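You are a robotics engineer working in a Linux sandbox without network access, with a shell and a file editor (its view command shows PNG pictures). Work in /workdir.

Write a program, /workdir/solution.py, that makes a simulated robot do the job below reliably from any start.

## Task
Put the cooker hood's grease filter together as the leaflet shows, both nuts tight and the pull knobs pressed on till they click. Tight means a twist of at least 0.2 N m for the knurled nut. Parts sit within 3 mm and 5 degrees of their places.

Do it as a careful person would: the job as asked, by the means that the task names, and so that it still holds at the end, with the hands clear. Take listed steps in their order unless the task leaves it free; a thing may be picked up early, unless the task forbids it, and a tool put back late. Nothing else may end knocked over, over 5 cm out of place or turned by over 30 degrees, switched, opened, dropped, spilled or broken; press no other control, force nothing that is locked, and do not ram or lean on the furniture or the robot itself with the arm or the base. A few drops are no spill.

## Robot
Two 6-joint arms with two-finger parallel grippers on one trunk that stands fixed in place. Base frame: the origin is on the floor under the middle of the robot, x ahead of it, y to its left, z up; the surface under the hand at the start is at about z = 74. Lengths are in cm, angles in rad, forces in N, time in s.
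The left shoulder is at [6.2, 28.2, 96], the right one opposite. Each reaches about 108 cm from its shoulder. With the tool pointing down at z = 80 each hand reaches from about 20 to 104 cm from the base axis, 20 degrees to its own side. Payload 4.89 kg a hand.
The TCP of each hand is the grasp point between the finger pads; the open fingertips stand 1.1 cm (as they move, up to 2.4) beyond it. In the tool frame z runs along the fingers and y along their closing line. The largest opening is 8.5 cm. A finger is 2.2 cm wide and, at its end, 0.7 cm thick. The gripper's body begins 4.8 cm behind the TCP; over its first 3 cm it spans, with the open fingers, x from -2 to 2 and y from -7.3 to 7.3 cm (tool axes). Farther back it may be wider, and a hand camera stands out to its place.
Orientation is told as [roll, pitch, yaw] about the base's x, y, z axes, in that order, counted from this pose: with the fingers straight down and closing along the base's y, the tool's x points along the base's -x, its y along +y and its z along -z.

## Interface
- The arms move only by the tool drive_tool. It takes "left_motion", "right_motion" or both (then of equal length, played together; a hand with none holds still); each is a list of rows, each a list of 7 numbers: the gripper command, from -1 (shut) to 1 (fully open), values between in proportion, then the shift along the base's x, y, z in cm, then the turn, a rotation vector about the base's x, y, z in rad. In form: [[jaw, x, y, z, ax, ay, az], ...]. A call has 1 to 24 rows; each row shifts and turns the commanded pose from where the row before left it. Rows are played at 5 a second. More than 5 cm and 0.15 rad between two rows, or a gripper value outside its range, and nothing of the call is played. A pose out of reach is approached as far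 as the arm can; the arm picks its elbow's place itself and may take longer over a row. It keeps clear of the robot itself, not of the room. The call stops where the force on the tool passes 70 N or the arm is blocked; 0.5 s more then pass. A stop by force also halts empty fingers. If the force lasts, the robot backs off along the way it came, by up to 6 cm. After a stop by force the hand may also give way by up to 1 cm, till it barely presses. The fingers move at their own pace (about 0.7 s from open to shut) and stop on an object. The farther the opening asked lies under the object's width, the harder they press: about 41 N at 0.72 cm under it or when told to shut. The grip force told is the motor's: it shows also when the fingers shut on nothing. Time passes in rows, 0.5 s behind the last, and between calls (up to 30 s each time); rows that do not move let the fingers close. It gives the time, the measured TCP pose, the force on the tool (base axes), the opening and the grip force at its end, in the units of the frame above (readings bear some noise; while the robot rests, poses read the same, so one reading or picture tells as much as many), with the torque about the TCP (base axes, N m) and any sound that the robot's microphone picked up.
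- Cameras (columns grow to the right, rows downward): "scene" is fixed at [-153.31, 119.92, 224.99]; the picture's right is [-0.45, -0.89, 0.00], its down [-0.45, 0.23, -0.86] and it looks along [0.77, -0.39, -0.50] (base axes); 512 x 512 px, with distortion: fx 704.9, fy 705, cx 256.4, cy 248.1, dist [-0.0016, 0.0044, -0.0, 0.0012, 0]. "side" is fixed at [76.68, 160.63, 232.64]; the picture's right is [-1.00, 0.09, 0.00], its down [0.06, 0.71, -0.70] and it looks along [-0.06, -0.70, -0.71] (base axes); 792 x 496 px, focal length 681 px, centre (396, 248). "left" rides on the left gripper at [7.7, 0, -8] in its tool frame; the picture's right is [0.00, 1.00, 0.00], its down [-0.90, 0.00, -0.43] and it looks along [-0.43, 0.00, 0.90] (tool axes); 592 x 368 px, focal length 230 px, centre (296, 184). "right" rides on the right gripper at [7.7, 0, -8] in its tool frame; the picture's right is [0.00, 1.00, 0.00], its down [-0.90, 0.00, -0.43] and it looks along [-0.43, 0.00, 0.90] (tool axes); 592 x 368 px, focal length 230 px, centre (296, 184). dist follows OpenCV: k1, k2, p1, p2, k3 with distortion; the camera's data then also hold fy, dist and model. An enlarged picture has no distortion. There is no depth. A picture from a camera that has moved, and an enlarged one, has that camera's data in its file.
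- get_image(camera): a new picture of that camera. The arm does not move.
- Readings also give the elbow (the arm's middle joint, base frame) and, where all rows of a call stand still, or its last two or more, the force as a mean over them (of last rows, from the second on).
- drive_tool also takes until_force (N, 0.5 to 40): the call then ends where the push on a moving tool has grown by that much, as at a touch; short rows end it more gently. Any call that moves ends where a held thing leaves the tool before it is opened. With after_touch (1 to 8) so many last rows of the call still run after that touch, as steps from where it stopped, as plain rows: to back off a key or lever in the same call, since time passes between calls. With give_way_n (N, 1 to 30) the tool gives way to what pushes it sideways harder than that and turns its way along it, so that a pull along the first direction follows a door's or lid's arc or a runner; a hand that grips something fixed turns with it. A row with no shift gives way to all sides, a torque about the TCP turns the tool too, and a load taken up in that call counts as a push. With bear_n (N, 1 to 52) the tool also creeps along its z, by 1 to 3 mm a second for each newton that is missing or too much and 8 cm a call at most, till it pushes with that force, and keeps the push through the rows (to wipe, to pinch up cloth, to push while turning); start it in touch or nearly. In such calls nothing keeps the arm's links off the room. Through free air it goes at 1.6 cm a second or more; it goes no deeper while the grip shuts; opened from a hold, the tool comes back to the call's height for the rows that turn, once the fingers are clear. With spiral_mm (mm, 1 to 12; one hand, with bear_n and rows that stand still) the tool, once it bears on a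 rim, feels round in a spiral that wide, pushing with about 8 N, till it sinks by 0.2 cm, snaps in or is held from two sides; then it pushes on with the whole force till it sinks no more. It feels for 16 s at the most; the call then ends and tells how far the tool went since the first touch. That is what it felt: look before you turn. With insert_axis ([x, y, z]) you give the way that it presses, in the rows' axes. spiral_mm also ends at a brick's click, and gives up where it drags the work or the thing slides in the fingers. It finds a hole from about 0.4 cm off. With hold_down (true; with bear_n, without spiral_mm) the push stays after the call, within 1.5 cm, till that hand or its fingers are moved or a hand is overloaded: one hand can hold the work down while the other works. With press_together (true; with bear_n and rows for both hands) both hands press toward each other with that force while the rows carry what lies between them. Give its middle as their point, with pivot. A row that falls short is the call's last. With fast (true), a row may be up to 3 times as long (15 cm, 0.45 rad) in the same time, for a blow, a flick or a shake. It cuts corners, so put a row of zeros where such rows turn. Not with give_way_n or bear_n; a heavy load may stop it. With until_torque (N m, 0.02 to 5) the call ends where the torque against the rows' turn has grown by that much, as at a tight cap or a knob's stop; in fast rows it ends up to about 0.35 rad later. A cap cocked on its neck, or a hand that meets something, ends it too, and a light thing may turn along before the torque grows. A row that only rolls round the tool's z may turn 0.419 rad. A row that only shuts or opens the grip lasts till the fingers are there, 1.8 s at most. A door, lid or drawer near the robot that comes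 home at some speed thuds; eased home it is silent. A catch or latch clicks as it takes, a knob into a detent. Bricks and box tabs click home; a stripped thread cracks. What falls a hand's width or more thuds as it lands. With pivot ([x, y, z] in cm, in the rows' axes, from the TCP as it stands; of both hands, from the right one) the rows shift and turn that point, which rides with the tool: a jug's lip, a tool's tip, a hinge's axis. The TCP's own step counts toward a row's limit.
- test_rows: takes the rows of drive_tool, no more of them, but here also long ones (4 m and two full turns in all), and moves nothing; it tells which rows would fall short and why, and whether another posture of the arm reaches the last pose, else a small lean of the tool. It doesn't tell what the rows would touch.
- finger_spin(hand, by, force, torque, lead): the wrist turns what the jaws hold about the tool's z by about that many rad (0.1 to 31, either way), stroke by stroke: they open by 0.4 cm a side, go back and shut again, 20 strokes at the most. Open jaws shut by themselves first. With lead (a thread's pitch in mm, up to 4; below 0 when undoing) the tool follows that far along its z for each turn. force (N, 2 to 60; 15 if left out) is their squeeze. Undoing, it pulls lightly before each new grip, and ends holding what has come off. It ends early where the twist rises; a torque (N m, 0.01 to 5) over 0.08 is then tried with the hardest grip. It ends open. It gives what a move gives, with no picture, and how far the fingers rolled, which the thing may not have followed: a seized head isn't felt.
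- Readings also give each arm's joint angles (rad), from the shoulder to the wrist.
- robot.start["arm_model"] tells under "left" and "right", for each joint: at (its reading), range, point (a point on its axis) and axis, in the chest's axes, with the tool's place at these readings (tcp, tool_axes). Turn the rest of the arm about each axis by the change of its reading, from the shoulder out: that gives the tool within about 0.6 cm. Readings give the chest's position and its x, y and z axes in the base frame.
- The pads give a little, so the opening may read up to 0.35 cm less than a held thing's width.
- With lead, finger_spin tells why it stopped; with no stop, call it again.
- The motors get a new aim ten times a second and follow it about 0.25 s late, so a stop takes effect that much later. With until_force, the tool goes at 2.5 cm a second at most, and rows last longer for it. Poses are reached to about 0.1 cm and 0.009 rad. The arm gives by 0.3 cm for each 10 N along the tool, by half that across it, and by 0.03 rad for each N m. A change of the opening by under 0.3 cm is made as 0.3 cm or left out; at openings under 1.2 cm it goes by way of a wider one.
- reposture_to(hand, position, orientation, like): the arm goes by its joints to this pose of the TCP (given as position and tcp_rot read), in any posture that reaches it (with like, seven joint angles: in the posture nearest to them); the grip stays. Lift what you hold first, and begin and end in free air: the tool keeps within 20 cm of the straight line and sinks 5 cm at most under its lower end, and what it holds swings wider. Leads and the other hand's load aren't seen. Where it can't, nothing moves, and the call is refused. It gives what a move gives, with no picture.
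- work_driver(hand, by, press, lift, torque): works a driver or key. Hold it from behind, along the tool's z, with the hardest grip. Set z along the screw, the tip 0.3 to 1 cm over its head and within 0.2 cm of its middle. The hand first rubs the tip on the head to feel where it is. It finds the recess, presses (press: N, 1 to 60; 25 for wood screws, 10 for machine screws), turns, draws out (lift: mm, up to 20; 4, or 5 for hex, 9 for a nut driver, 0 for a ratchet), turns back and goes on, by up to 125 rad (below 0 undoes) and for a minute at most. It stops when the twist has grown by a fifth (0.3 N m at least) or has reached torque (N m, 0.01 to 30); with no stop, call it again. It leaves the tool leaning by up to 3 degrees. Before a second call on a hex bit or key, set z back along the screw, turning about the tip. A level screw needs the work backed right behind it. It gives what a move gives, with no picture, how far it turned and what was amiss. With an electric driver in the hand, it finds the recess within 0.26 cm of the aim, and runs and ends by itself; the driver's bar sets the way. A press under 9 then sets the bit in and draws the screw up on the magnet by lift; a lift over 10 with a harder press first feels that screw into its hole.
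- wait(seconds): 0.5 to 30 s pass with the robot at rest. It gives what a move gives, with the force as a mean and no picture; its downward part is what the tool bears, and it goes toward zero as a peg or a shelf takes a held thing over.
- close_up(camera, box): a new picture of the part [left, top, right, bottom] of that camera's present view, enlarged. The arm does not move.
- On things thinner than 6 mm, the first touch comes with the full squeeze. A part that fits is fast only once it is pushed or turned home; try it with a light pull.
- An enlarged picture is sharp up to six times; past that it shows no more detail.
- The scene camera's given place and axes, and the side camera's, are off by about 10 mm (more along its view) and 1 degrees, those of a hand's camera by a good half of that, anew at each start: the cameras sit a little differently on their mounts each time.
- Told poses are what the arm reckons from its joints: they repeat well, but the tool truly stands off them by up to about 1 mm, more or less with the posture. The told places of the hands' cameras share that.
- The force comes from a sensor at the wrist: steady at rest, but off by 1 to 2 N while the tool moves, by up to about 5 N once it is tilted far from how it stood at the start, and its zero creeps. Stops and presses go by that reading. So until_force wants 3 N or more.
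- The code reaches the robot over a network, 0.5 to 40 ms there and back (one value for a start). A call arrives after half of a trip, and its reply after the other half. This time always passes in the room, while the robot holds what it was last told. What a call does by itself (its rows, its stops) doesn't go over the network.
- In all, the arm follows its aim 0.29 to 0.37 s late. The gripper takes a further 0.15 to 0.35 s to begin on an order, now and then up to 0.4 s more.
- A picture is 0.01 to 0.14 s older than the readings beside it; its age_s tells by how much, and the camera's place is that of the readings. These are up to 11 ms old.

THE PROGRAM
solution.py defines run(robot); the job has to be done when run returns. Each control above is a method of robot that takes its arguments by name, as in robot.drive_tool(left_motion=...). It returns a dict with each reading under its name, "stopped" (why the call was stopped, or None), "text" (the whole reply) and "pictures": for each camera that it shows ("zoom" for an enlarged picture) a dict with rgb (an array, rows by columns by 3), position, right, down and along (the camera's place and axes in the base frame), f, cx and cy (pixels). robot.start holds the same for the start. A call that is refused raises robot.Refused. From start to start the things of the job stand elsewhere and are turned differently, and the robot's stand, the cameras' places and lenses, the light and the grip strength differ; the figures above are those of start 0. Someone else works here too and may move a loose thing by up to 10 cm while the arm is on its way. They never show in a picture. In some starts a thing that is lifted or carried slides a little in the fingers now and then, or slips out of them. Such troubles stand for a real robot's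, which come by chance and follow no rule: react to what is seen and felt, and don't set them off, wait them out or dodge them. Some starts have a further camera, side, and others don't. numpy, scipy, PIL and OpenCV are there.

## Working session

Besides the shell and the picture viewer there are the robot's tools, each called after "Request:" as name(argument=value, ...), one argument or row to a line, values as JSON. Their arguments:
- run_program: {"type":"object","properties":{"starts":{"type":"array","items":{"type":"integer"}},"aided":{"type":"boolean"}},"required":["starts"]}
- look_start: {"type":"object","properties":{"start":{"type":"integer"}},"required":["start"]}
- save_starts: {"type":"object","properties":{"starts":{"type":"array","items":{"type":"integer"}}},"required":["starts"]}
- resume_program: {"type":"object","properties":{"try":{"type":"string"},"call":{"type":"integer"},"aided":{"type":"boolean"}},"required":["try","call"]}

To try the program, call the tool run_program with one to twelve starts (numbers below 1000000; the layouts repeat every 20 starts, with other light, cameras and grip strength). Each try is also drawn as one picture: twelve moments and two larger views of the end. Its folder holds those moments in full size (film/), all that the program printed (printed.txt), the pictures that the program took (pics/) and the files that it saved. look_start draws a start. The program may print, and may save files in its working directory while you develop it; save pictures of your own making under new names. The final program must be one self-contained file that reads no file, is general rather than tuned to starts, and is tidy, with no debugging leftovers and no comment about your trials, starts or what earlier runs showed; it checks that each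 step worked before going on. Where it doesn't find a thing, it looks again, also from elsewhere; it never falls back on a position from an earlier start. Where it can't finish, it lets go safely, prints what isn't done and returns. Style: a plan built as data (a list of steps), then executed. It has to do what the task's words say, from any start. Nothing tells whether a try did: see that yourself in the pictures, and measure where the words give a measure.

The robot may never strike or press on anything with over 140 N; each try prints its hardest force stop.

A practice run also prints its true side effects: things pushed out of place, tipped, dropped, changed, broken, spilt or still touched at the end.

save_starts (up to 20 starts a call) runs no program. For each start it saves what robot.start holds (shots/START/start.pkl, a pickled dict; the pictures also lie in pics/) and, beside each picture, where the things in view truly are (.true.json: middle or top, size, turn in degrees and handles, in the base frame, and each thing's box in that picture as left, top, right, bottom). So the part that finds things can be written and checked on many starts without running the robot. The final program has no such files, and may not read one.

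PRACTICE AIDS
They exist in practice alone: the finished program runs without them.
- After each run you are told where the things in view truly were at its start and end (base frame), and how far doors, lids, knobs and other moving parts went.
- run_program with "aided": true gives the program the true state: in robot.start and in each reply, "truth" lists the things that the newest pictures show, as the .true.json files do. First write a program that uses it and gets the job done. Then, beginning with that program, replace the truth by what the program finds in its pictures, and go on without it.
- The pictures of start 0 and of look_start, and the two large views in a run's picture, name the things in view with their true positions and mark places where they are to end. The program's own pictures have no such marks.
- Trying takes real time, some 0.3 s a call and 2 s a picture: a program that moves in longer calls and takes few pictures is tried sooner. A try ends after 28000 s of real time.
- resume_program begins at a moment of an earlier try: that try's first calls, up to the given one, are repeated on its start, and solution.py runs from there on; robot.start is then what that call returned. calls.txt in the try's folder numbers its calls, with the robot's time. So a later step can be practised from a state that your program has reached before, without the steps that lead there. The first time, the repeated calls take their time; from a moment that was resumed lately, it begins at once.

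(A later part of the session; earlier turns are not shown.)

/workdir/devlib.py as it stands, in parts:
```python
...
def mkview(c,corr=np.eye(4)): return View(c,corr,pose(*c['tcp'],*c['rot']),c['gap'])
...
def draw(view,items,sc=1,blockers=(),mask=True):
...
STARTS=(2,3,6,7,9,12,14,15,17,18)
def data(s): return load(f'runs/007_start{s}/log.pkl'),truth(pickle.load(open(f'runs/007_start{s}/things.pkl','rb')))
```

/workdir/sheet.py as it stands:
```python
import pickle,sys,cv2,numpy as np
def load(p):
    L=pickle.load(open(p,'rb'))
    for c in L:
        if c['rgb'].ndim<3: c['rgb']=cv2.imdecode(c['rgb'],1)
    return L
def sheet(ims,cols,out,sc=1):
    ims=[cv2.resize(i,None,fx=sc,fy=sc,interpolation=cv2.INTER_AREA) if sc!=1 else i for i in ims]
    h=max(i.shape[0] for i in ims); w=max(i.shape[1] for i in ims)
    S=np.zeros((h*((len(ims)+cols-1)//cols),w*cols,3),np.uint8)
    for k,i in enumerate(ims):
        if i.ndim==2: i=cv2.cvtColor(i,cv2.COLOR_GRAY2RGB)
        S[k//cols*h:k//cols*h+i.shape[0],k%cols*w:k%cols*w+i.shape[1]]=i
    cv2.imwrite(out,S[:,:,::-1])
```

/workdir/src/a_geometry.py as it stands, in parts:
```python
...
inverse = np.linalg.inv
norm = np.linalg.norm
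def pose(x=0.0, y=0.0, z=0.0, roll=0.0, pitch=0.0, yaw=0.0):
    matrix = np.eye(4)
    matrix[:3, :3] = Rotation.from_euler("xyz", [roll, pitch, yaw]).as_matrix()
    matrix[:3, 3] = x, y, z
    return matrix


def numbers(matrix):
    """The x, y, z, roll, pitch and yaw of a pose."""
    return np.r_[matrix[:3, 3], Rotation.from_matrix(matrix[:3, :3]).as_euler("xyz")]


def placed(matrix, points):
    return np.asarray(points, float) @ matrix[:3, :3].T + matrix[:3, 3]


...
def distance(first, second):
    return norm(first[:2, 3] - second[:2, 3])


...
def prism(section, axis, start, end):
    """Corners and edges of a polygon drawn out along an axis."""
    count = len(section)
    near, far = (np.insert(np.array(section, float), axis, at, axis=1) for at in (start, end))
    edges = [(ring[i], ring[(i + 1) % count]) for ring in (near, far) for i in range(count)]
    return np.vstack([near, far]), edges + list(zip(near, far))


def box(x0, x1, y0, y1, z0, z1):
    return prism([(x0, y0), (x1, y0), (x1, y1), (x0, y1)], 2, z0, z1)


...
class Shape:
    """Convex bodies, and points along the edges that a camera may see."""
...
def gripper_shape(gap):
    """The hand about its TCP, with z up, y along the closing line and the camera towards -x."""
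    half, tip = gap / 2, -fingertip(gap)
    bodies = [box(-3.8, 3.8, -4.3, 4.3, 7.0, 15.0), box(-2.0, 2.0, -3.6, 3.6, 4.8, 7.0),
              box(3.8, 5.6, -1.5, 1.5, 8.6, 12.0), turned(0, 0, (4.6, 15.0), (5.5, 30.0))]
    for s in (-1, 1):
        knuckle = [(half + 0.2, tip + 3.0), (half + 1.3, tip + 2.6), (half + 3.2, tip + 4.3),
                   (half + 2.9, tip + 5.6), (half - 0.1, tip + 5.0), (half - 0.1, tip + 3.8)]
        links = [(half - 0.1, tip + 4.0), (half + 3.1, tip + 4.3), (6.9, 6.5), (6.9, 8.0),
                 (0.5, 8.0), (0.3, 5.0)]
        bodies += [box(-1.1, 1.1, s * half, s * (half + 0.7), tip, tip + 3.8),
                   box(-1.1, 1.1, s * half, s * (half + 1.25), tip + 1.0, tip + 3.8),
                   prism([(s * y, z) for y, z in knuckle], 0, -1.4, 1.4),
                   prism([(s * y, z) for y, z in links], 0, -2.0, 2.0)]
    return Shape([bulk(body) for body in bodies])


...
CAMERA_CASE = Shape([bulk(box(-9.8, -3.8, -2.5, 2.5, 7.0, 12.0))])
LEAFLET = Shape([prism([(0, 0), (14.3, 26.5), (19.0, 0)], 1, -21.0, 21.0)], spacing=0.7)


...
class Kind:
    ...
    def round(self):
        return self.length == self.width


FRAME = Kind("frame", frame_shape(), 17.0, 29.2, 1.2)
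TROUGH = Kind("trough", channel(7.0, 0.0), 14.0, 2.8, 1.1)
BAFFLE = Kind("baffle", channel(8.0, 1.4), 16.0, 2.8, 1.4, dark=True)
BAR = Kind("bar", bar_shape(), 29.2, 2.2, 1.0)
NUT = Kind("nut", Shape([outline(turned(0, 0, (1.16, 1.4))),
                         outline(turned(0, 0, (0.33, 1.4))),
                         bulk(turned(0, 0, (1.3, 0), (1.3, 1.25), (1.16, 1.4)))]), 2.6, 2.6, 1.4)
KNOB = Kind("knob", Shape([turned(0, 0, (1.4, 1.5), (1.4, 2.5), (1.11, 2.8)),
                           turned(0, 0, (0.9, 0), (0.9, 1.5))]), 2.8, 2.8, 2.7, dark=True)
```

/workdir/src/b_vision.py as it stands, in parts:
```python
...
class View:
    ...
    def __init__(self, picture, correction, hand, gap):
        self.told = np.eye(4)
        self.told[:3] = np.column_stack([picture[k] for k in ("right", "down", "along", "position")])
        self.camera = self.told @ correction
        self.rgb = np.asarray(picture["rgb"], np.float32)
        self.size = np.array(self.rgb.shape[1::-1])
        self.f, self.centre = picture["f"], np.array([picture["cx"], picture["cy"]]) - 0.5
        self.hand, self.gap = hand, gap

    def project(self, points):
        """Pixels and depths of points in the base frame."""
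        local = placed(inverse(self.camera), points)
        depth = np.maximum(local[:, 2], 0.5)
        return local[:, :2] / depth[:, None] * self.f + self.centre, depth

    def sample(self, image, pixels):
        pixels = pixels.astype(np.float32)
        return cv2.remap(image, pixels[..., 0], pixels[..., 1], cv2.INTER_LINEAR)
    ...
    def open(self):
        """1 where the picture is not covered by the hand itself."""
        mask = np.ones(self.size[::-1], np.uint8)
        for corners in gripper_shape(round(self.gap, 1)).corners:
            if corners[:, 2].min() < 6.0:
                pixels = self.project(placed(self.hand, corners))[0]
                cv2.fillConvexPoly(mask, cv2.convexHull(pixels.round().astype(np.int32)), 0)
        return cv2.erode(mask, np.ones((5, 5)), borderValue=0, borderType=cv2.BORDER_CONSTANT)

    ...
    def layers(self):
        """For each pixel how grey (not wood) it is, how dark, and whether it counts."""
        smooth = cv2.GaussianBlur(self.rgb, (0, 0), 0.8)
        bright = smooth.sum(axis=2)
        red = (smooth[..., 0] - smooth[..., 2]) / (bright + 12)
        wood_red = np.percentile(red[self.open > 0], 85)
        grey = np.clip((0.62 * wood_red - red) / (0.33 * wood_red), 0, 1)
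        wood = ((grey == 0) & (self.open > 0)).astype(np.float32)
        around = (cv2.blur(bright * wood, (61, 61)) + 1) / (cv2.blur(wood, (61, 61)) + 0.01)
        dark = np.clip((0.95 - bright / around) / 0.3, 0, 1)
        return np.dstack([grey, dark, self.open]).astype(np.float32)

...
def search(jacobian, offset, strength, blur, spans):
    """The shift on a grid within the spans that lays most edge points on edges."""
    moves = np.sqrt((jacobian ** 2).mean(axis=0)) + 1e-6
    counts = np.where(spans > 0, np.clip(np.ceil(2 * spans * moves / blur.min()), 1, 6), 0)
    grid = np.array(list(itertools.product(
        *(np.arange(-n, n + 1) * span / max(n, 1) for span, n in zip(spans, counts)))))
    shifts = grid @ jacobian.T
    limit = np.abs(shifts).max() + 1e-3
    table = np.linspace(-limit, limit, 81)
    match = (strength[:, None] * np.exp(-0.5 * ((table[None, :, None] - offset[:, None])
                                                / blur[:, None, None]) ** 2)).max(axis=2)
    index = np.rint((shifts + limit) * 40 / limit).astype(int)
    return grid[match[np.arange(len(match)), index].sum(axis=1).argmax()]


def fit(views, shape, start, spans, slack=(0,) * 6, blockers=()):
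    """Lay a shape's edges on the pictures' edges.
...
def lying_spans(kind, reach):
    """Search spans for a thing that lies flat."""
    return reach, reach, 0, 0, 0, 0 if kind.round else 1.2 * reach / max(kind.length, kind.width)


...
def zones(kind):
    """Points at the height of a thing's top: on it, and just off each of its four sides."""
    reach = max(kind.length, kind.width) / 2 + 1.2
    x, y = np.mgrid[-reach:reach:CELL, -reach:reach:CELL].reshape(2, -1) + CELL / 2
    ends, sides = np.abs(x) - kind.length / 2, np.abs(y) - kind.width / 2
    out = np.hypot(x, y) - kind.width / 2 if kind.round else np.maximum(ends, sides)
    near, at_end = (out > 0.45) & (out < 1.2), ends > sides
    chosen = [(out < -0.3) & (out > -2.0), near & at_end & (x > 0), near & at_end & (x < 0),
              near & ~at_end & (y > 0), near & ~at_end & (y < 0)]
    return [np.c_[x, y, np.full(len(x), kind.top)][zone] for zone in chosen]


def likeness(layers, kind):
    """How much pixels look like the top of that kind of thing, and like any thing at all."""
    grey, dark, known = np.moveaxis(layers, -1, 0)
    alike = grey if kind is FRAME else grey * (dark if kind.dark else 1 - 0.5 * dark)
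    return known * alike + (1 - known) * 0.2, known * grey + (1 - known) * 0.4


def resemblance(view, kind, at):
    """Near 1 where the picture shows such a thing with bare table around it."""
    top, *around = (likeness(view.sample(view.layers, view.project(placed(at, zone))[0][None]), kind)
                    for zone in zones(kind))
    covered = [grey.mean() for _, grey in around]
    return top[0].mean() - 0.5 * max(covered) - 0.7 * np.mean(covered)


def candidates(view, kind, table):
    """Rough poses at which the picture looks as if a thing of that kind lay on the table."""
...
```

```bash
cd /workdir; python3 - <<'EOF'
s=open('src/b_vision.py').read()
s=s.replace('''        dark = np.clip((0.95 - bright / around) / 0.3, 0, 1)
''','''        rows, columns = np.indices(bright.shape)
        rays = np.dstack([columns - self.centre[0], rows - self.centre[1], np.full(rows.shape, self.f)])
        steep = (rays @ self.camera[2, :3]) ** 2 / (rays ** 2).sum(axis=2)
        dark = np.clip(2.5 - 2 * bright / around / (0.15 + 1.1 * steep), 0, 1)
''')
s=s.replace('''    chosen = [(out < -0.3) & (out > -2.0), near & at_end & (x > 0), near & at_end & (x < 0),
              near & ~at_end & (y > 0), near & ~at_end & (y < 0)]
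''','''    chosen = [(out < -0.3) & (out > -2.0), near & ~at_end & (y > 0), near & ~at_end & (y < 0),
              near & at_end & (x < 0)] + ([] if kind is LEAFLET else [near & at_end & (x > 0)])
''')
s=s.replace("return top[0].mean() - 0.5 * max(covered) - 0.7 * np.mean(covered)","return top[0].mean() - 0.7 * max(covered) - 0.4 * np.mean(covered)")
s=s.replace("alike = grey if kind is FRAME else grey * (dark if kind.dark else 1 - 0.5 * dark)","alike = grey if kind in (FRAME, LEAFLET) else grey * (dark if kind.dark else 1 - 0.7 * dark)")
s+='''

def covers(kind, at, point, margin=0.0):
    """Whether a point lies over a thing's footprint."""
    x, y, _ = placed(inverse(at), point)
    if kind is LEAFLET:
        return -1.2 - margin < x < 30 and abs(y) < kind.width / 2 + margin
    return abs(x) < kind.length / 2 + margin and abs(y) < kind.width / 2 + margin


def find(views, kind, table, known=()):
    """The things of a kind that lie on the table apart from the known ones, the surest first."""
    sightings = []
    for view in views:
        for rough in candidates(view, kind, table):
            if not any(covers(other, at, rough[:3, 3], 0.3) for other, at in known):
                slack = (0,) * 6 if kind.round else (0, 0, 0.4, 0.01, 0.01, 0)
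                at, support = fit([view], kind.shape, rough, lying_spans(kind, 0.7), slack)
                x, y, _, _, _, yaw = numbers(at)
                if support > 0.25:
                    sightings.append((resemblance(view, kind, at) + support, pose(x, y, table, yaw=yaw)))
    found = []
    for score, at in sorted(sightings, key=lambda sighting: -sighting[0]):
        if score > 0.9 and not any(covers(kind, other, at[:3, 3], 0.6) for other in found):
            found.append(at)
    return found


def calibrate(sightings, correction, frame):
    """The camera's error and the frame's pose from (told camera pose, frame as seen) pairs.

    Also returns how far the worst sighting disagrees.
    """
    corners = np.array([(x, y, 1.5) for x in (-8, 8) for y in (-14, 14)])

    def misses(values):
        true = placed(pose(*values[6:9], yaw=values[9]), corners)
        return np.array([placed(told @ pose(*values[:6]) @ seen, corners) - true
                         for told, seen in sightings])

    guess = np.r_[numbers(correction), numbers(frame)[[0, 1, 2, 5]]]
    trust = np.array([0.1, 0.1, 0.1, 3, 3, 3, 0, 0, 0.3, 0])
    values = least_squares(lambda v: np.r_[misses(v).ravel(), trust * (v - guess)], guess).x
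    return pose(*values[:6]), pose(*values[6:9], yaw=values[9]), norm(misses(values), axis=2).max()
'''
open('src/b_vision.py','w').write(s)
s=open('src/a_geometry.py').read()
s=s.replace("LEAFLET = Shape([prism([(0, 0), (14.3, 26.5), (19.0, 0)], 1, -21.0, 21.0)], spacing=0.7)\n","")
s+='''LEAFLET = Kind("leaflet", Shape([prism([(-1.2, 0), (13.1, 26.5), (17.8, 0)], 1, -21.0, 21.0)],
                                spacing=0.7), 2.4, 42.0, 0.0)
'''
open('src/a_geometry.py','w').write(s)
EOF
cat > t3.py <<'EOF'
from devlib import *
K={}; ims=[]
for s in STARTS:
    L,T=data(s); t0=time.time()
    F=find([mkview(c) for c in L[:6]],FRAME,74); Ft=[p for k,p in T if k is FRAME][0]
    print(s,'frames',len(F),numbers(F[0])[[0,1,5]],'true',numbers(Ft)[[0,1,5]],round(time.time()-t0,1))
    for h in ('left','right'):
        C=[c for c in L if c['tag']=='frame' and c['hand']==h]; S=[]; sups=[]
        for a,b in zip(C[::2],C[1::2]):
            V=[mkview(a),mkview(b)]
            q,sup=fit(V[:1],FRAME.shape,F[0],(1.5,1.5,0,0,0,0.05),(0,0,0.6,0.02,0.02,0))
            q,sup=fit(V,FRAME.shape,q,(0.3,0.3,0,0,0,0.02),(0,0,0.6,0.02,0.02,0)); sups.append(sup)
            S.append((V[0].told,inverse(V[0].camera)@q))
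        k,f,w=calibrate(S,np.eye(4),F[0]); K[s,h]=k
        print('   ',h,numbers(k),numbers(f)[[0,1,2,5]],'worst',round(w,3),np.array(sups))
    V=[mkview(c,K[s,c['hand']]) for c in L[:6]]; known=[(FRAME,f)]
    for kind in (LEAFLET,BAR,TROUGH,BAFFLE,NUT,KNOB):
        R=find(V,kind,74,known); known+=[(kind,r) for r in R]
        print(kind.name,len(R),np.round([min([distance(r,p) for k,p in T if k is kind]+[99]) for r in R],2).tolist() if kind is not LEAFLET else [numbers(r)[[0,1,5]] for r in R],end='; ')
    print(round(time.time()-t0,1))
    ims+=[draw(V[i],[(k.shape,p) for k,p in known]) for i in (4,3)]
pickle.dump(K,open('tmp/K.pkl','wb')); sheet(ims[:12],3,'tmp/a.png')
EOF
python3 t3.py
```

```text
2 frames 1 [69.129  7.216  0.111] true [69.3    6.6    0.122] 7.0
    left [-0.336  0.039 -0.3   -0.008 -0.006 -0.011] [69.422  6.564 73.982  0.119] worst 0.043 [0.701 0.672 0.627 0.652]
    right [ 0.194 -0.183  0.192  0.009 -0.006  0.   ] [69.365  6.549 73.952  0.113] worst 0.08 [0.492 0.457 0.404 0.494]
leaflet 1 [array([98.124,  5.135, -0.041])]; bar 1 [0.21]; trough 6 [0.09, 0.07, 0.1, 0.1, 0.11, 0.26]; baffle 5 [0.53, 0.23, 0.48, 0.06, 0.27]; nut 2 [0.11, 0.13]; knob 2 [0.1, 21.47]; 35.4
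3 frames 1 [70.266 -2.081 -0.008] true [69.4 -1.7  0. ] 8.2
    left [-0.083  0.078 -0.127 -0.012 -0.012  0.002] [69.411 -1.724 73.958  0.001] worst 0.079 [0.439 0.406 0.325 0.437]
    right [ 0.561 -0.322 -0.311  0.003 -0.004 -0.006] [69.446 -1.778 74.026 -0.005] worst 0.049 [0.642 0.586 0.504 0.619]
leaflet 1 [array([88.45 , -3.999,  0.008])]; bar 1 [0.25]; trough 6 [0.21, 0.12, 0.17, 0.12, 0.13, 0.09]; baffle 5 [0.05, 0.15, 0.15, 0.1, 0.22]; nut 2 [0.24, 0.04]; knob 2 [28.2, 0.09]; 36.7
6 frames 1 [70.077  6.344 -0.047] true [70.6    5.7   -0.052] 9.6
    left [ 0.314  0.493 -1.464  0.014 -0.029  0.043] [70.964  5.962 74.117 -0.094] worst 0.474 [0.508 0.202 0.396 0.47 ]
    right [ 0.177  0.864 -1.434 -0.024 -0.03   0.018] [70.767  5.681 76.168 -0.082] worst 1.124 [0.243 0.309 0.186 0.382]
leaflet 2 [array([79.844, 70.968,  1.531]), array([96.05 ,  7.497,  0.025])]; bar 2 [0.73, 2.3]; trough 6 [0.86, 1.1, 1.02, 0.69, 1.39, 0.26]; baffle 5 [0.72, 2.06, 1.15, 2.28, 0.58]; nut 3 [1.11, 2.59, 1.79]; knob 2 [35.5, 0.78]; 39.4
7 frames 1 [71.347  7.264  0.074] true [70.5   7.6   0.07] 7.4
    left [ 0.213 -0.216 -1.166  0.006  0.003 -0.006] [70.467  7.624 73.914  0.083] worst 0.062 [0.586 0.542 0.514 0.535]
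    right [-0.281 -0.079 -0.64   0.002 -0.01   0.002] [70.465  7.674 73.93   0.074] worst 0.1 [0.527 0.512 0.463 0.485]
leaflet 1 [array([95.568, 11.292, -0.036])]; bar 1 [0.01]; trough 6 [0.19, 0.18, 0.12, 0.22, 0.19, 0.42]; baffle 5 [0.33, 0.17, 0.35, 0.34, 0.29]; nut 2 [0.15, 0.15]; knob 2 [27.57, 0.08]; 36.0
9 frames 1 [58.105  7.754 -0.128] true [57.5    7.6   -0.122] 7.1
    left [ 0.037 -0.111 -0.743  0.004  0.004  0.002] [57.584  7.559 73.891 -0.118] worst 0.094 [0.492 0.415 0.41  0.453]
    right [-0.333 -0.092  0.094  0.004  0.007  0.   ] [57.537  7.586 74.106 -0.126] worst 0.026 [0.696 0.648 0.588 0.635]
leaflet 1 [array([82.574,  0.525, -0.009])]; bar 1 [0.13]; trough 6 [0.07, 0.13, 0.16, 0.23, 0.09, 0.22]; baffle 5 [0.04, 0.17, 0.09, 0.56, 0.18]; nut 2 [0.05, 0.13]; knob 2 [27.0, 0.09]; 39.3
12 frames 1 [71.221  0.723  0.081] true [71.    0.3   0.07] 9.6
    left [-0.829  0.905 -1.23   0.003  0.02  -0.054] [71.264  0.588 76.305  0.14 ] worst 1.327 [0.658 0.614 0.196 0.619]
    right [ 0.177  0.484  0.641 -0.    -0.008  0.001] [71.044  0.344 74.017  0.076] worst 0.043 [0.604 0.599 0.513 0.613]
leaflet 2 [array([59.13 ,  2.71 , -0.119]), array([96.165, 12.036,  0.263])]; bar 2 [0.08, 2.43]; trough 4 [0.92, 1.62, 0.92, 1.39]; baffle 4 [0.08, 0.02, 0.04, 0.12]; nut 2 [0.03, 4.55]; knob 3 [1.07, 8.28, 3.0]; 43.1
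14 frames 1 [60.978 -4.523  0.027] true [61.4   -4.5    0.035] 8.6
    left [ 0.601  0.342 -0.596 -0.007  0.008 -0.006] [61.422 -4.46  73.91   0.03 ] worst 0.04 [0.645 0.631 0.563 0.58 ]
    right [-0.04   0.153  1.079  0.003  0.001  0.003] [61.476 -4.462 74.019  0.024] worst 0.036 [0.713 0.699 0.643 0.7  ]
leaflet 1 [array([85.993,  3.685, -0.098])]; bar 1 [0.21]; trough 6 [0.18, 0.21, 0.03, 0.14, 0.04, 0.07]; baffle 5 [0.15, 0.1, 0.11, 0.52, 0.05]; nut 2 [0.16, 0.08]; knob 2 [27.72, 0.01]; 44.6
15 frames 1 [76.278 -9.046  0.021] true [76.5   -9.4   -3.124] 9.9
    left [-0.51  -0.15  -0.518  0.008  0.015  0.001] [76.544 -9.429 73.953  0.019] worst 0.086 [0.449 0.42  0.375 0.421]
    right [-0.248  0.016 -0.024 -0.004 -0.004  0.001] [76.477 -9.44  74.095  0.016] worst 0.042 [0.573 0.561 0.481 0.544]
leaflet 1 [array([93.326, -8.633, -0.182])]; bar 1 [0.01]; trough 6 [0.26, 0.29, 0.3, 0.1, 0.19, 0.17]; baffle 5 [0.02, 0.08, 0.07, 0.34, 0.08]; nut 3 [0.09, 0.17, 34.33]; knob 2 [19.24, 0.19]; 41.2
17 frames 1 [84.986 -6.317  0.134] true [84.5  -6.7   0.14] 6.7
    left [-0.183 -0.106 -0.005  0.003 -0.002  0.002] [84.48  -6.741 73.875  0.135] worst 0.056 [0.593 0.615 0.534 0.61 ]
    right [ 0.243  0.273  0.091  0.014 -0.007 -0.01 ] [84.428 -6.583 74.088  0.137] worst 0.04 [0.699 0.624 0.625 0.676]
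leaflet 1 [array([100.95 ,   5.825,   0.001])]; bar 1 [0.33]; trough 6 [0.18, 0.23, 0.14, 0.17, 0.13, 0.34]; baffle 5 [0.09, 0.13, 0.7, 0.21, 0.07]; nut 2 [0.12, 0.13]; knob 2 [0.1, 7.41]; 37.9
18 frames 1 [59.161  5.46   0.03 ] true [59.1    5.4    0.035] 7.9
    left [-0.053  0.226 -0.112 -0.    -0.001  0.009] [59.059  5.416 73.923  0.032] worst 0.068 [0.502 0.47  0.432 0.457]
    right [ 0.23  -0.191 -0.012 -0.003 -0.007 -0.004] [59.067  5.385 73.996  0.03 ] worst 0.029 [0.742 0.693 0.641 0.701]
leaflet 1 [array([81.496,  1.054, -0.082])]; bar 1 [0.11]; trough 6 [0.17, 0.11, 0.12, 0.1, 0.14, 0.09]; baffle 5 [0.04, 0.04, 0.2, 0.05, 0.06]; nut 2 [0.11, 0.08]; knob 2 [7.94, 0.06]; 38.0
```

View /workdir/tmp/a.png

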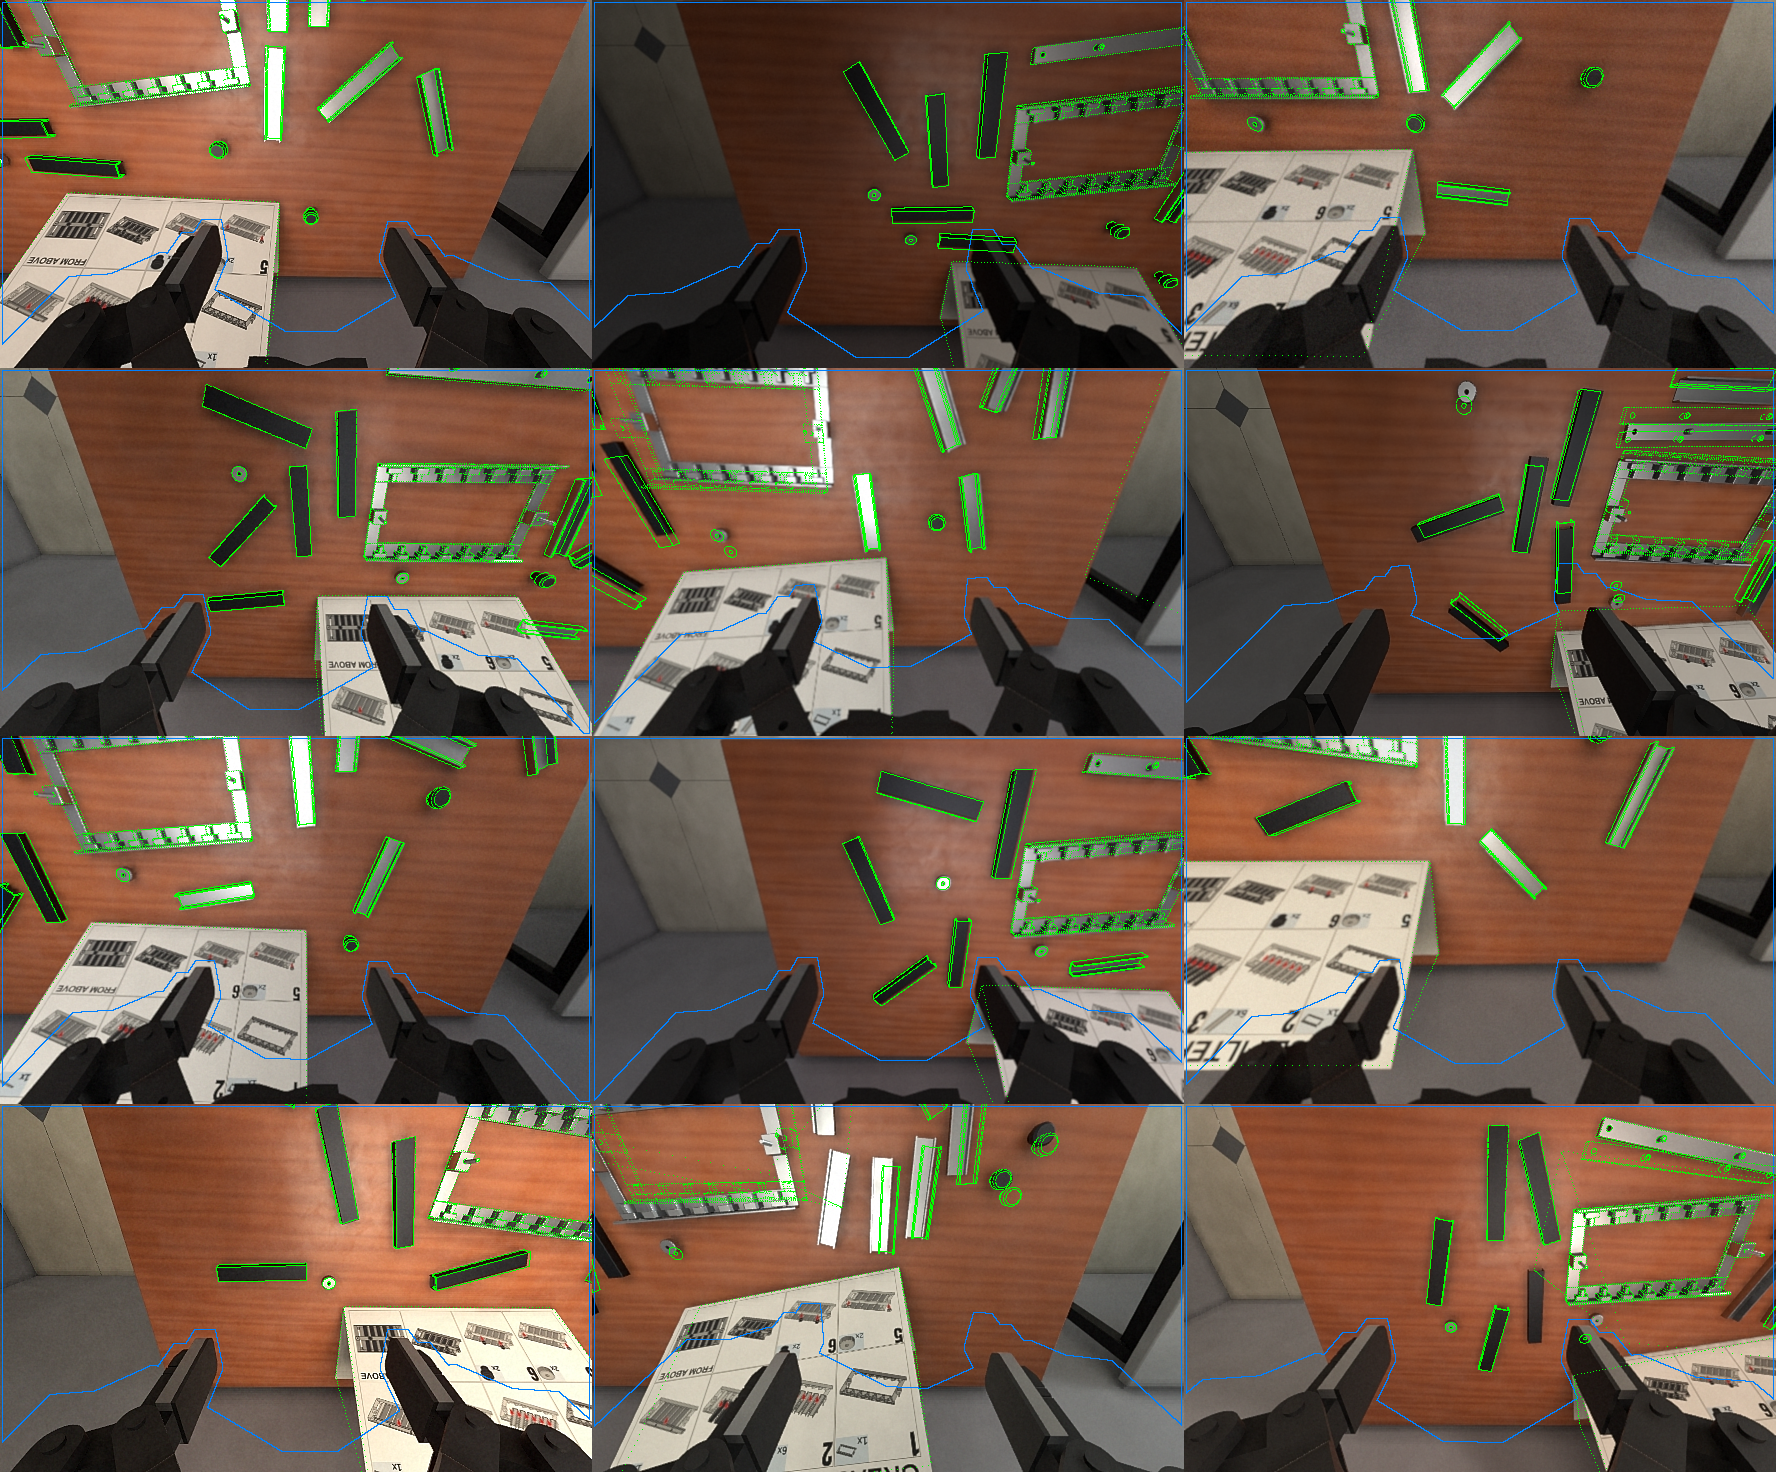

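```bash
cd /workdir; cut -c1-200 runs/007_start17/printed.txt | sed 's/np.float64//g' | head -20; python3 - <<'EOF'
s=open('src/b_vision.py').read()
s=s.replace('''    moves = np.sqrt((jacobian ** 2).mean(axis=0)) + 1e-6
''','''    jacobian, offset, strength, blur = (a[::1 + len(a) // 700] for a in (jacobian, offset, strength, blur))
    moves = np.sqrt((jacobian ** 2).mean(axis=0)) + 1e-6
''')
s=s.replace("slack = (0,) * 6 if kind.round else (0, 0, 0.4, 0.01, 0.01, 0)","slack = (0, 0, 0.6, 0.01, 0.01, 0) if kind is FRAME else (0,) * 6")
i=s.index('def calibrate')
s=s[:i]+'''def calibrate(views, frame):
    """A camera's mounting error and the frame's pose, from views of the frame from several sides.

    Also returns how far the worst view disagrees.
    """
    corners = np.array([(x, y, 1.5) for x in (-8, 8) for y in (-14, 14)])
    guess = values = np.r_[np.zeros(6), numbers(frame)[[0, 1, 2, 5]]]
    trust = np.array([0.1, 0.1, 0.1, 3, 3, 3, 0, 0, 0.1, 0])
    seen = {}

    def misses(values):
        true = placed(pose(*values[6:9], yaw=values[9]), corners)
        return np.array([placed(view.told @ pose(*values[:6]) @ at, corners) - true
                         for view, at in seen.items()])

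    for reach in (1.5, 0.8, 0.3):
        for view in views:
            view.correct(pose(*values[:6]))
            at, support = fit([view], FRAME.shape, pose(*values[6:9], yaw=values[9]),
                              (reach, reach, reach, 0, 0, reach / 30), (0, 0, 0, 0.02, 0.02, 0))
            if support > 0.25:
                seen[view] = inverse(view.camera) @ at
                values = least_squares(lambda v: np.r_[misses(v).ravel(), trust * (v - guess)],
                                       values, loss="soft_l1", f_scale=0.1).x
    worst = norm(misses(values), axis=2).max() if len(seen) == len(views) else np.inf
    return pose(*values[:6]), pose(*values[6:9], yaw=values[9]), worst
'''
s=s.replace('''        self.camera = self.told @ correction
''','')
s=s.replace('''        self.hand, self.gap = hand, gap

''','''        self.hand, self.gap = hand, gap
        self.correct(correction)

    def correct(self, correction):
        """Apply the camera's mounting error."""
        self.camera = self.told @ correction
        for stale in ("open", "layers"):
            self.__dict__.pop(stale, None)

''')
open('src/b_vision.py','w').write(s)
s=open('src/a_geometry.py').read()
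s=s.replace('''        knuckle = [(half + 0.2, tip + 3.0), (half + 1.3, tip + 2.6), (half + 3.2, tip + 4.3),
                   (half + 2.9, tip + 5.6), (half - 0.1, tip + 5.0), (half - 0.1, tip + 3.8)]
        links = [(half - 0.1, tip + 4.0), (half + 3.1, tip + 4.3), (6.9, 6.5), (6.9, 8.0),
                 (0.5, 8.0), (0.3, 5.0)]
''','''        knuckle = [(half, tip + 3.8), (half + 1.3, tip + 3.0), (half + 3.1, tip + 4.4),
                   (half + 3.1, tip + 5.4), (half, tip + 5.4)]
        inner = [(half, tip + 4.2), (half + 1.3, tip + 4.2), (2.2, 7.5), (0.6, 7.5)]
        outer = [(half + 1.8, tip + 4.5), (half + 3.1, tip + 4.4), (6.9, 6.8), (6.9, 8.0), (4.0, 8.0)]
''').replace('''                   prism([(s * y, z) for y, z in knuckle], 0, -1.4, 1.4),
                   prism([(s * y, z) for y, z in links], 0, -2.0, 2.0)]''','''                   *(prism([(s * y, z) for y, z in section], 0, -thick, thick)
                     for section, thick in ((knuckle, 1.3), (inner, 2.0), (outer, 1.4)))]''').replace(" box(-2.0, 2.0, -3.6, 3.6, 4.8, 7.0),","")
open('src/a_geometry.py','w').write(s)
s=open('src/b_vision.py').read()
s=s.replace("if corners[:, 2].min() < 6.0:","if corners[:, 2].min() < 7.1:").replace("pixels = self.project(placed(self.hand, corners))[0]","pixels = self.project(placed(self.hand, corners.clip(None, (9, 9, 8))))[0]")
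open('src/b_vision.py','w').write(s)
EOF
cat > t3.py <<'EOF'
from devlib import *
K={}; ims=[]
for s in STARTS:
    L,T=data(s); t0=time.time()
    F=find([mkview(c) for c in L[2:4]],FRAME,74); Ft=[p for k,p in T if k is FRAME][0]
    print(s,'frames',len(F),numbers(F[0])[[0,1,5]],'true',numbers(Ft)[[0,1,5]],round(time.time()-t0,1))
    for h in ('left','right'):
        C=[c for c in L if c['tag']=='frame' and c['hand']==h]
        k,f,w=calibrate([mkview(c) for c in C[::2]],F[0]); K[s,h]=k,f
        print('   ',h,numbers(k),numbers(f)[[0,1,2,5]],'worst',round(w,3),round(time.time()-t0,1))
pickle.dump(K,open('tmp/K.pkl','wb'))
EOF
python3 t3.py
```

```text
move [83.32 -6.7  91.54] [0, 0.044499999999999984, 0] -> None [81.89, -4.85, 92.07] [0.002, 0.039, 0.003] 8.51 [0.1, 0.0, 0.3]
move [83.   -1.29 90.88] [0, -0.10550000000000004, -1.3] -> None [83.05, -1.16, 90.87] [-0.002, -0.103, -1.306] 8.51 [-0.1, 0.1, 0.3]
move [79.21 -6.7  87.98] [0, -0.3055, 0] -> None [79.19, -6.68, 88.0] [0.0, -0.309, 0.002] 8.51 [-0.3, -0.1, -0.1]
move [82.78 -9.37 91.54] [0, 0.044499999999999984, 1.0] -> None [81.99, -8.76, 90.75] [-0.031, -0.018, 0.819] 8.51 [0.1, -0.1, -0.1]
move [59.3, 36.0, 86] [0, 0, (1.53588974175501)] -> None [59.19, 35.92, 86.01] [0.0, -0.004, 1.53] 5.13 [0.7, -0.8, 0.3]
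move [64.8, 37.6, 86] [0, 0, 0] -> None [64.81, 37.61, 85.97] [-0.002, 0.002, 0.0] 5.13 [-0.3, -0.5, 0.7]
move [48, 42, 106] [0, 0, 0] -> None [47.97, 41.98, 106.06] [-0.002, 0.002, 0.002] 8.51 [0.9, -0.3, 0.3]
move [83.32 -6.7  91.54] [0, 0.044499999999999984, 0] -> None [83.26, -6.73, 91.49] [-0.004, 0.043, -0.002] 8.51 [0.2, 0.0, 0.5]
move [ 83.   -12.11  90.88] [0, -0.10550000000000004, 1.3] -> None [83.05, -12.17, 90.93] [0.009, -0.103, 1.298] 8.51 [0.3, 0.5, 0.4]
move [79.21 -6.7  87.98] [0, -0.3055, 0] -> None [79.22, -6.65, 87.93] [-0.009, -0.309, 0.01] 8.51 [0.3, -0.3, 0.2]
move [82.78 -4.03 91.54] [0, 0.044499999999999984, -1.0] -> None [82.78, -4.05, 91.55] [0.0, 0.045, -1.002] 8.51 [-0.1, -0.1, 0.2]
move [65.8, -28.0, 86] [0, 0, (0.03490658503988664)] -> None [65.86, -27.92, 86.0] [0.002, 0.002, 0.026] 5.13 [0.1, 0.6, 0.2]
move [85.6, -37.7, 86] [0, 0, 0] -> None [85.63, -37.74, 86.03] [0.0, 0.002, 0.007] 5.13 [0.2, 0.5, 0.8]
move [60.1, -7.7, 86] [0, 0, (1.3439035240356336)] -> None [60.04, -7.68, 85.99] [-0.002, 0.0, 1.34] 5.13 [0.2, -0.3, 0.2]
move [48, -42, 106] [0, 0, 0] -> None [48.07, -42.01, 106.01] [0.0, -0.002, 0.002] 8.51 [0.1, 0.6, 0.3]
2 frames 1 [69.132  7.211  0.11 ] true [69.3    6.6    0.122] 2.8
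    left [-0.326  0.029 -0.304 -0.008 -0.006 -0.011] [69.425  6.566 73.971  0.119] worst 0.053 7.2
    right [ 0.195 -0.154  0.198  0.009 -0.006  0.001] [69.369  6.552 73.931  0.113] worst 0.141 10.9
3 frames 1 [70.266 -2.08  -0.008] true [69.4 -1.7  0. ] 2.6
    left [-0.036  0.072 -0.129 -0.013 -0.014  0.003] [69.409 -1.721 73.945 -0.001] worst 0.137 6.5
    right [ 0.628 -0.298 -0.319  0.004 -0.006 -0.003] [69.446 -1.774 74.024 -0.009] worst 0.068 10.4
6 frames 1 [70.076  6.34  -0.047] true [70.6    5.7   -0.052] 2.8
    left [-0.221 -0.149 -1.544  0.004 -0.013  0.003] [70.706  5.657 73.88  -0.052] worst 0.164 6.5
    right [-0.204 -0.109  1.668 -0.003  0.002  0.01 ] [70.604  5.761 74.044 -0.058] worst 0.05 10.3
7 frames 1 [71.35   7.26   0.074] true [70.5   7.6   0.07] 2.7
    left [ 0.222 -0.206 -1.167  0.006  0.003 -0.007] [70.47   7.622 73.903  0.083] worst 0.105 6.2
    right [-0.278 -0.064 -0.64   0.002 -0.01   0.002] [70.468  7.675 73.923  0.073] worst 0.176 9.9
9 frames 1 [58.273  7.265 -0.12 ] true [57.5    7.6   -0.122] 2.2
    left [ 0.064 -0.079 -0.75   0.005  0.003  0.003] [57.589  7.559 73.884 -0.12 ] worst 0.166 6.2
    right [-0.336 -0.095  0.074  0.004  0.007  0.001] [57.543  7.581 74.116 -0.126] worst 0.028 10.5
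12 frames 1 [71.221  0.72   0.081] true [71.    0.3   0.07] 2.8
    left [-0.124 -0.581  1.12  -0.003 -0.009  0.003] [71.029  0.325 73.971  0.074] worst 0.045 6.5
    right [ 0.208  0.479  0.637 -0.    -0.009  0.003] [71.042  0.346 74.002  0.074] worst 0.07 10.5
14 frames 1 [60.978 -4.526  0.027] true [61.4   -4.5    0.035] 3.0
    left [ 0.595  0.32  -0.578 -0.007  0.009 -0.007] [61.424 -4.461 73.875  0.031] worst 0.078 7.0
    right [-0.017  0.145  1.076  0.003 -0.     0.004] [61.474 -4.461 74.006  0.022] worst 0.044 11.0
15 frames 1 [76.22  -9.014  0.019] true [76.5   -9.4   -3.124] 3.1
    left [-0.434 -0.1   -0.528  0.009  0.012  0.003] [76.553 -9.422 73.953  0.016] worst 0.125 7.4
    right [-0.223  0.021 -0.05  -0.005 -0.005  0.003] [76.474 -9.439 74.107  0.015] worst 0.097 11.1
17 frames 1 [84.82  -6.472  0.134] true [84.5  -6.7   0.14] 2.0
    left [-0.161 -0.137  0.04   0.003 -0.002  0.002] [84.482 -6.739 73.806  0.134] worst 0.083 6.0
    right [ 0.281  0.288  0.064  0.014 -0.009 -0.009] [84.425 -6.58  74.1    0.136] worst 0.074 9.7
18 frames 1 [59.166  5.453  0.031] true [59.1    5.4    0.035] 2.4
    left [-0.057  0.153 -0.089 -0.003 -0.001  0.008] [59.061  5.416 73.87   0.033] worst 0.138 6.3
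    right [ 0.239 -0.2   -0.02  -0.004 -0.007 -0.003] [59.065  5.386 73.988  0.03 ] worst 0.027 10.0
```

```bash
cd /workdir; cat > solution.py <<'EOF'
import numpy as np
def run(robot):
    s=robot.start; p=np.array(s["left_position"])
    for tgt in ([70,10,77],[100,-5,77]):
        r=robot.test_rows(left_motion=[[1,*(np.array(tgt)-p).tolist(),0,0,0],[1,0,0,10,0,0,0]]); print({k:v for k,v in r.items() if k!="pictures"})
    r=robot.test_rows(left_motion=[[1,-14,-50,0,0,0,0]]); print(r["text"])
    r=robot.drive_tool(left_motion=[[1,0,-2,-3,0,0,0]]*7+[[1,0,0,0,0,0,0]]); print([k for k in r if not k.startswith("right")])
    a=np.r_[r["left_position"],r["left_tcp_rot"]]; c=np.zeros(3)
    for d in [(0,0,0)]+[(.03,0,0)]*4+[(-.03,0,0)]*5+[(0,.03,0)]*4+[(0,-.06,0)]*3+[(0,0,-.3)]*4+[(0,0,.3)]*2:
        r=robot.drive_tool(left_motion=[[1,*d,0,0,0],[1,0,0,0,0,0,0]]); c+=d
        e=np.r_[r["left_position"],r["left_tcp_rot"]]-a; e[:3]-=c
        print(np.round(c*100).astype(int),np.round(e*[100,100,100,1000,1000,1000]).astype(int))
EOF
```

```text
(no output)
```

Request:
run_program(
  starts=[0],
  aided=true,
)

```text
start 0: the program ran to its end; ended at 28 s after 27 calls; force stops 0; side effects: none; picture: runs/008_start0/film.png
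truly, at the start (base frame, cm): filter frame middle [72.6, 5.0, 76.4], turned -90.0 degrees; grease trough middle [62.2, 24.6, 74.7], turned -97.0 degrees; grease trough middle [54.8, 37.7, 74.7], turned 12.0 degrees; grease trough middle [66.0, 42.6, 74.7], turned 129.0 degrees; grease trough middle [79.8, 24.4, 74.7], turned -89.0 degrees; grease trough middle [81.4, 35.2, 74.7], turned -87.0 degrees; grease trough middle [66.1, 54.6, 74.7], turned -109.0 degrees; baffle middle [70.5, -20.7, 74.7], turned -169.0 degrees; baffle middle [71.9, -41.9, 74.7], turned -32.0 degrees; baffle middle [62.5, -30.1, 74.7], turned 174.0 degrees; baffle middle [85.6, -8.0, 74.7], turned 170.0 degrees; baffle middle [82.2, -29.1, 74.7], turned -10.0 degrees; clamp bar middle [58.4, -4.9, 75.0], turned -89.0 degrees; knurled nut middle [92.6, -12.1, 74.7], turned 148.0 degrees; pull knob middle [86.3, 17.0, 75.4], turned -85.0 degrees; knurled nut middle [89.0, -37.4, 74.7], turned -46.0 degrees
truly, at the end (base frame, cm): filter frame middle [72.6, 5.0, 76.4], turned -90.0 degrees; grease trough middle [62.2, 24.6, 74.7], turned -97.0 degrees; grease trough middle [54.8, 37.7, 74.7], turned 12.0 degrees; grease trough middle [66.0, 42.6, 74.7], turned 129.0 degrees; grease trough middle [79.8, 24.4, 74.7], turned -89.0 degrees; grease trough middle [81.4, 35.2, 74.7], turned -87.0 degrees; grease trough middle [66.1, 54.6, 74.7], turned -109.0 degrees; baffle middle [70.5, -20.7, 74.7], turned -169.0 degrees; baffle middle [71.9, -41.9, 74.7], turned -32.0 degrees; baffle middle [62.5, -30.1, 74.7], turned 174.0 degrees; baffle middle [85.6, -8.0, 74.7], turned 170.0 degrees; baffle middle [82.2, -29.1, 74.7], turned -10.0 degrees; clamp bar middle [58.4, -4.9, 75.0], turned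 -89.0 degrees; knurled nut middle [92.6, -12.1, 74.7], turned 148.0 degrees; pull knob middle [86.3, 17.0, 75.4], turned -85.0 degrees; knurled nut middle [89.0, -37.4, 74.7], turned -46.0 degrees
name': 'grease trough', 'centre': [66.1, 54.6, 74.7], 'size': [2.8, 14.0, 1.4], 'yaw': -109.0, 'tilt': 0, 'foot_top_z': [74.0, 75.4]}, {'name': 'baffle', 'centre': [70.5, -20.7, 74.7], 'size': [2.8, 16.0, 1.4], 'yaw': -169.0, 'tilt': 0, 'foot_top_z': [74.0, 75.4]}, {'name': 'baffle', 'centre': [71.9, -41.9, 74.7], 'size': [2.8, 16.0, 1.4], 'yaw': -32.0, 'tilt': 0, 'foot_top_z': [74.0, 75.4]}, {'name': 'baffle', 'centre': [62.5, -30.1, 74.7], 'size': [2.8, 16.0, 1.4], 'yaw': 174.0, 'tilt': 0, 'foot_top_z': [74.0, 75.4]}, {'name': 'baffle', 'centre': [85.6, -8.0, 74.7], 'size': [2.8, 16.0, 1.4], 'yaw': 170.0, 'tilt': 0, 'foot_top_z': [74.0, 75.4]}, {'name': 'baffle', 'centre': [82.2, -29.1, 74.7], 'size': [2.8, 16.0, 1.4], 'yaw': -10.0, 'tilt': 0, 'foot_top_z': [74.0, 75.4]}, {'name': 'clamp bar', 'centre': [58.4, -4.9, 75.0], 'size': [29.2, 2.2, 2.0], 'yaw': -89.0, 'tilt': 0, 'foot_top_z': [74.0, 76.0]}, {'name': 'knurled nut', 'centre': [92.6, -12.1, 74.7], 'size': [2.6, 2.6, 1.4], 'yaw': 148.0, 'tilt': 0, 'foot_top_z': [74.0, 75.4]}, {'name': 'pull knob', 'centre': [86.3, 17.0, 75.4], 'size': [2.8, 2.8, 2.8], 'yaw': -85.0, 'tilt': 0, 'foot_top_z': [74.0, 76.8]}, {'name': 'knurled nut', 'centre': [89.0, -37.4, 74.7], 'size': [2.6, 2.6, 1.4], 'yaw': -46.0, 'tilt': 0, 'foot_top_z': [74.0, 75.4]}]}
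left hand would fall short: row 1 (row 1: the arm would meet the other arm; short by 4.7 cm and 0.0 rad; no clear posture reaches the last pose from here; it does with the tool turned by [-0.524, 0.0, 0.0] rad about the base axes)
['stopped', 'text', 't', 'left_position', 'left_tcp_rot', 'left_ft_force', 'left_moment', 'left_finger_gap', 'left_grip_force', 'left_joint angles', 'left_elbow', "left joints allow a turn about the tool's z of", 'chest position', 'chest axes', 'truth', 'pictures']
[0 0 0] [1 1 0 0 0 0]
[3 0 0] [-2  1  0  0  0  0]
[6 0 0] [-2  0  1  0  0  0]
[9 0 0] [ 3 -4  1  0  0  0]
[12  0  0] [ 0 -4  1  0  0  0]
[9 0 0] [ 3 -4  1  0  0  0]
[6 0 0] [ 6 -4  1  0  0  0]
[3 0 0] [-3  2  0  0  0  0]
[0 0 0] [0 2 0 0 0 0]
[-3  0  0] [3 2 0 0 0 0]
[-3  3  0] [ 3 -1  0  0  0  0]
[-3  6  0] [ 3 -4  0  0  0  0]
[-3  9  0] [0 3 0 0 0 0]
[-3 12  0] [ 0 -1 -1  0  0  0]
[-3  6  0] [ 0  5 -1  0  0  0]
[-3  0  0] [ 1  2 -1  0  0  0]
[-3 -6  0] [-2 -1  0  0  0  0]
[ -3  -6 -30] [-1 -2 -1  0  0  0]
[ -3  -6 -60] [-1 -1 -2  0  0  0]
[ -3  -6 -90] [ 0 -1 -2  0  0  0]
[  -3   -6 -120] [-2 -1 -2  0  0  0]
[ -3  -6 -90] [ 0  0 -3  0  0  0]
[ -3  -6 -60] [-1 -2 -1  0  0  0]
```

```bash
cd /workdir; python3 - <<'EOF'
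import re
for l in open('runs/008_start0/printed.txt').read().split('\n')[:2]: print(l[:l.index("'truth'")] if "'truth'" in l else l[:600])
EOF
```

```text
{'stopped': None, 'text': 'every row is in reach', 'every row is in reach': '', 
{'stopped': None, 'text': 'left hand would fall short: row 1, 2 (row 1: joint 3 at its end (1 is at the shoulder); short by 17.3 cm and 0.0 rad; no clear posture reaches the last pose from here)', 'left hand would fall short': 'row 1, 2 (row 1: joint 3 at its end (1 is at the shoulder); short by 17.3 cm and 0.0 rad; no clear posture reaches the last pose from here)', 
```

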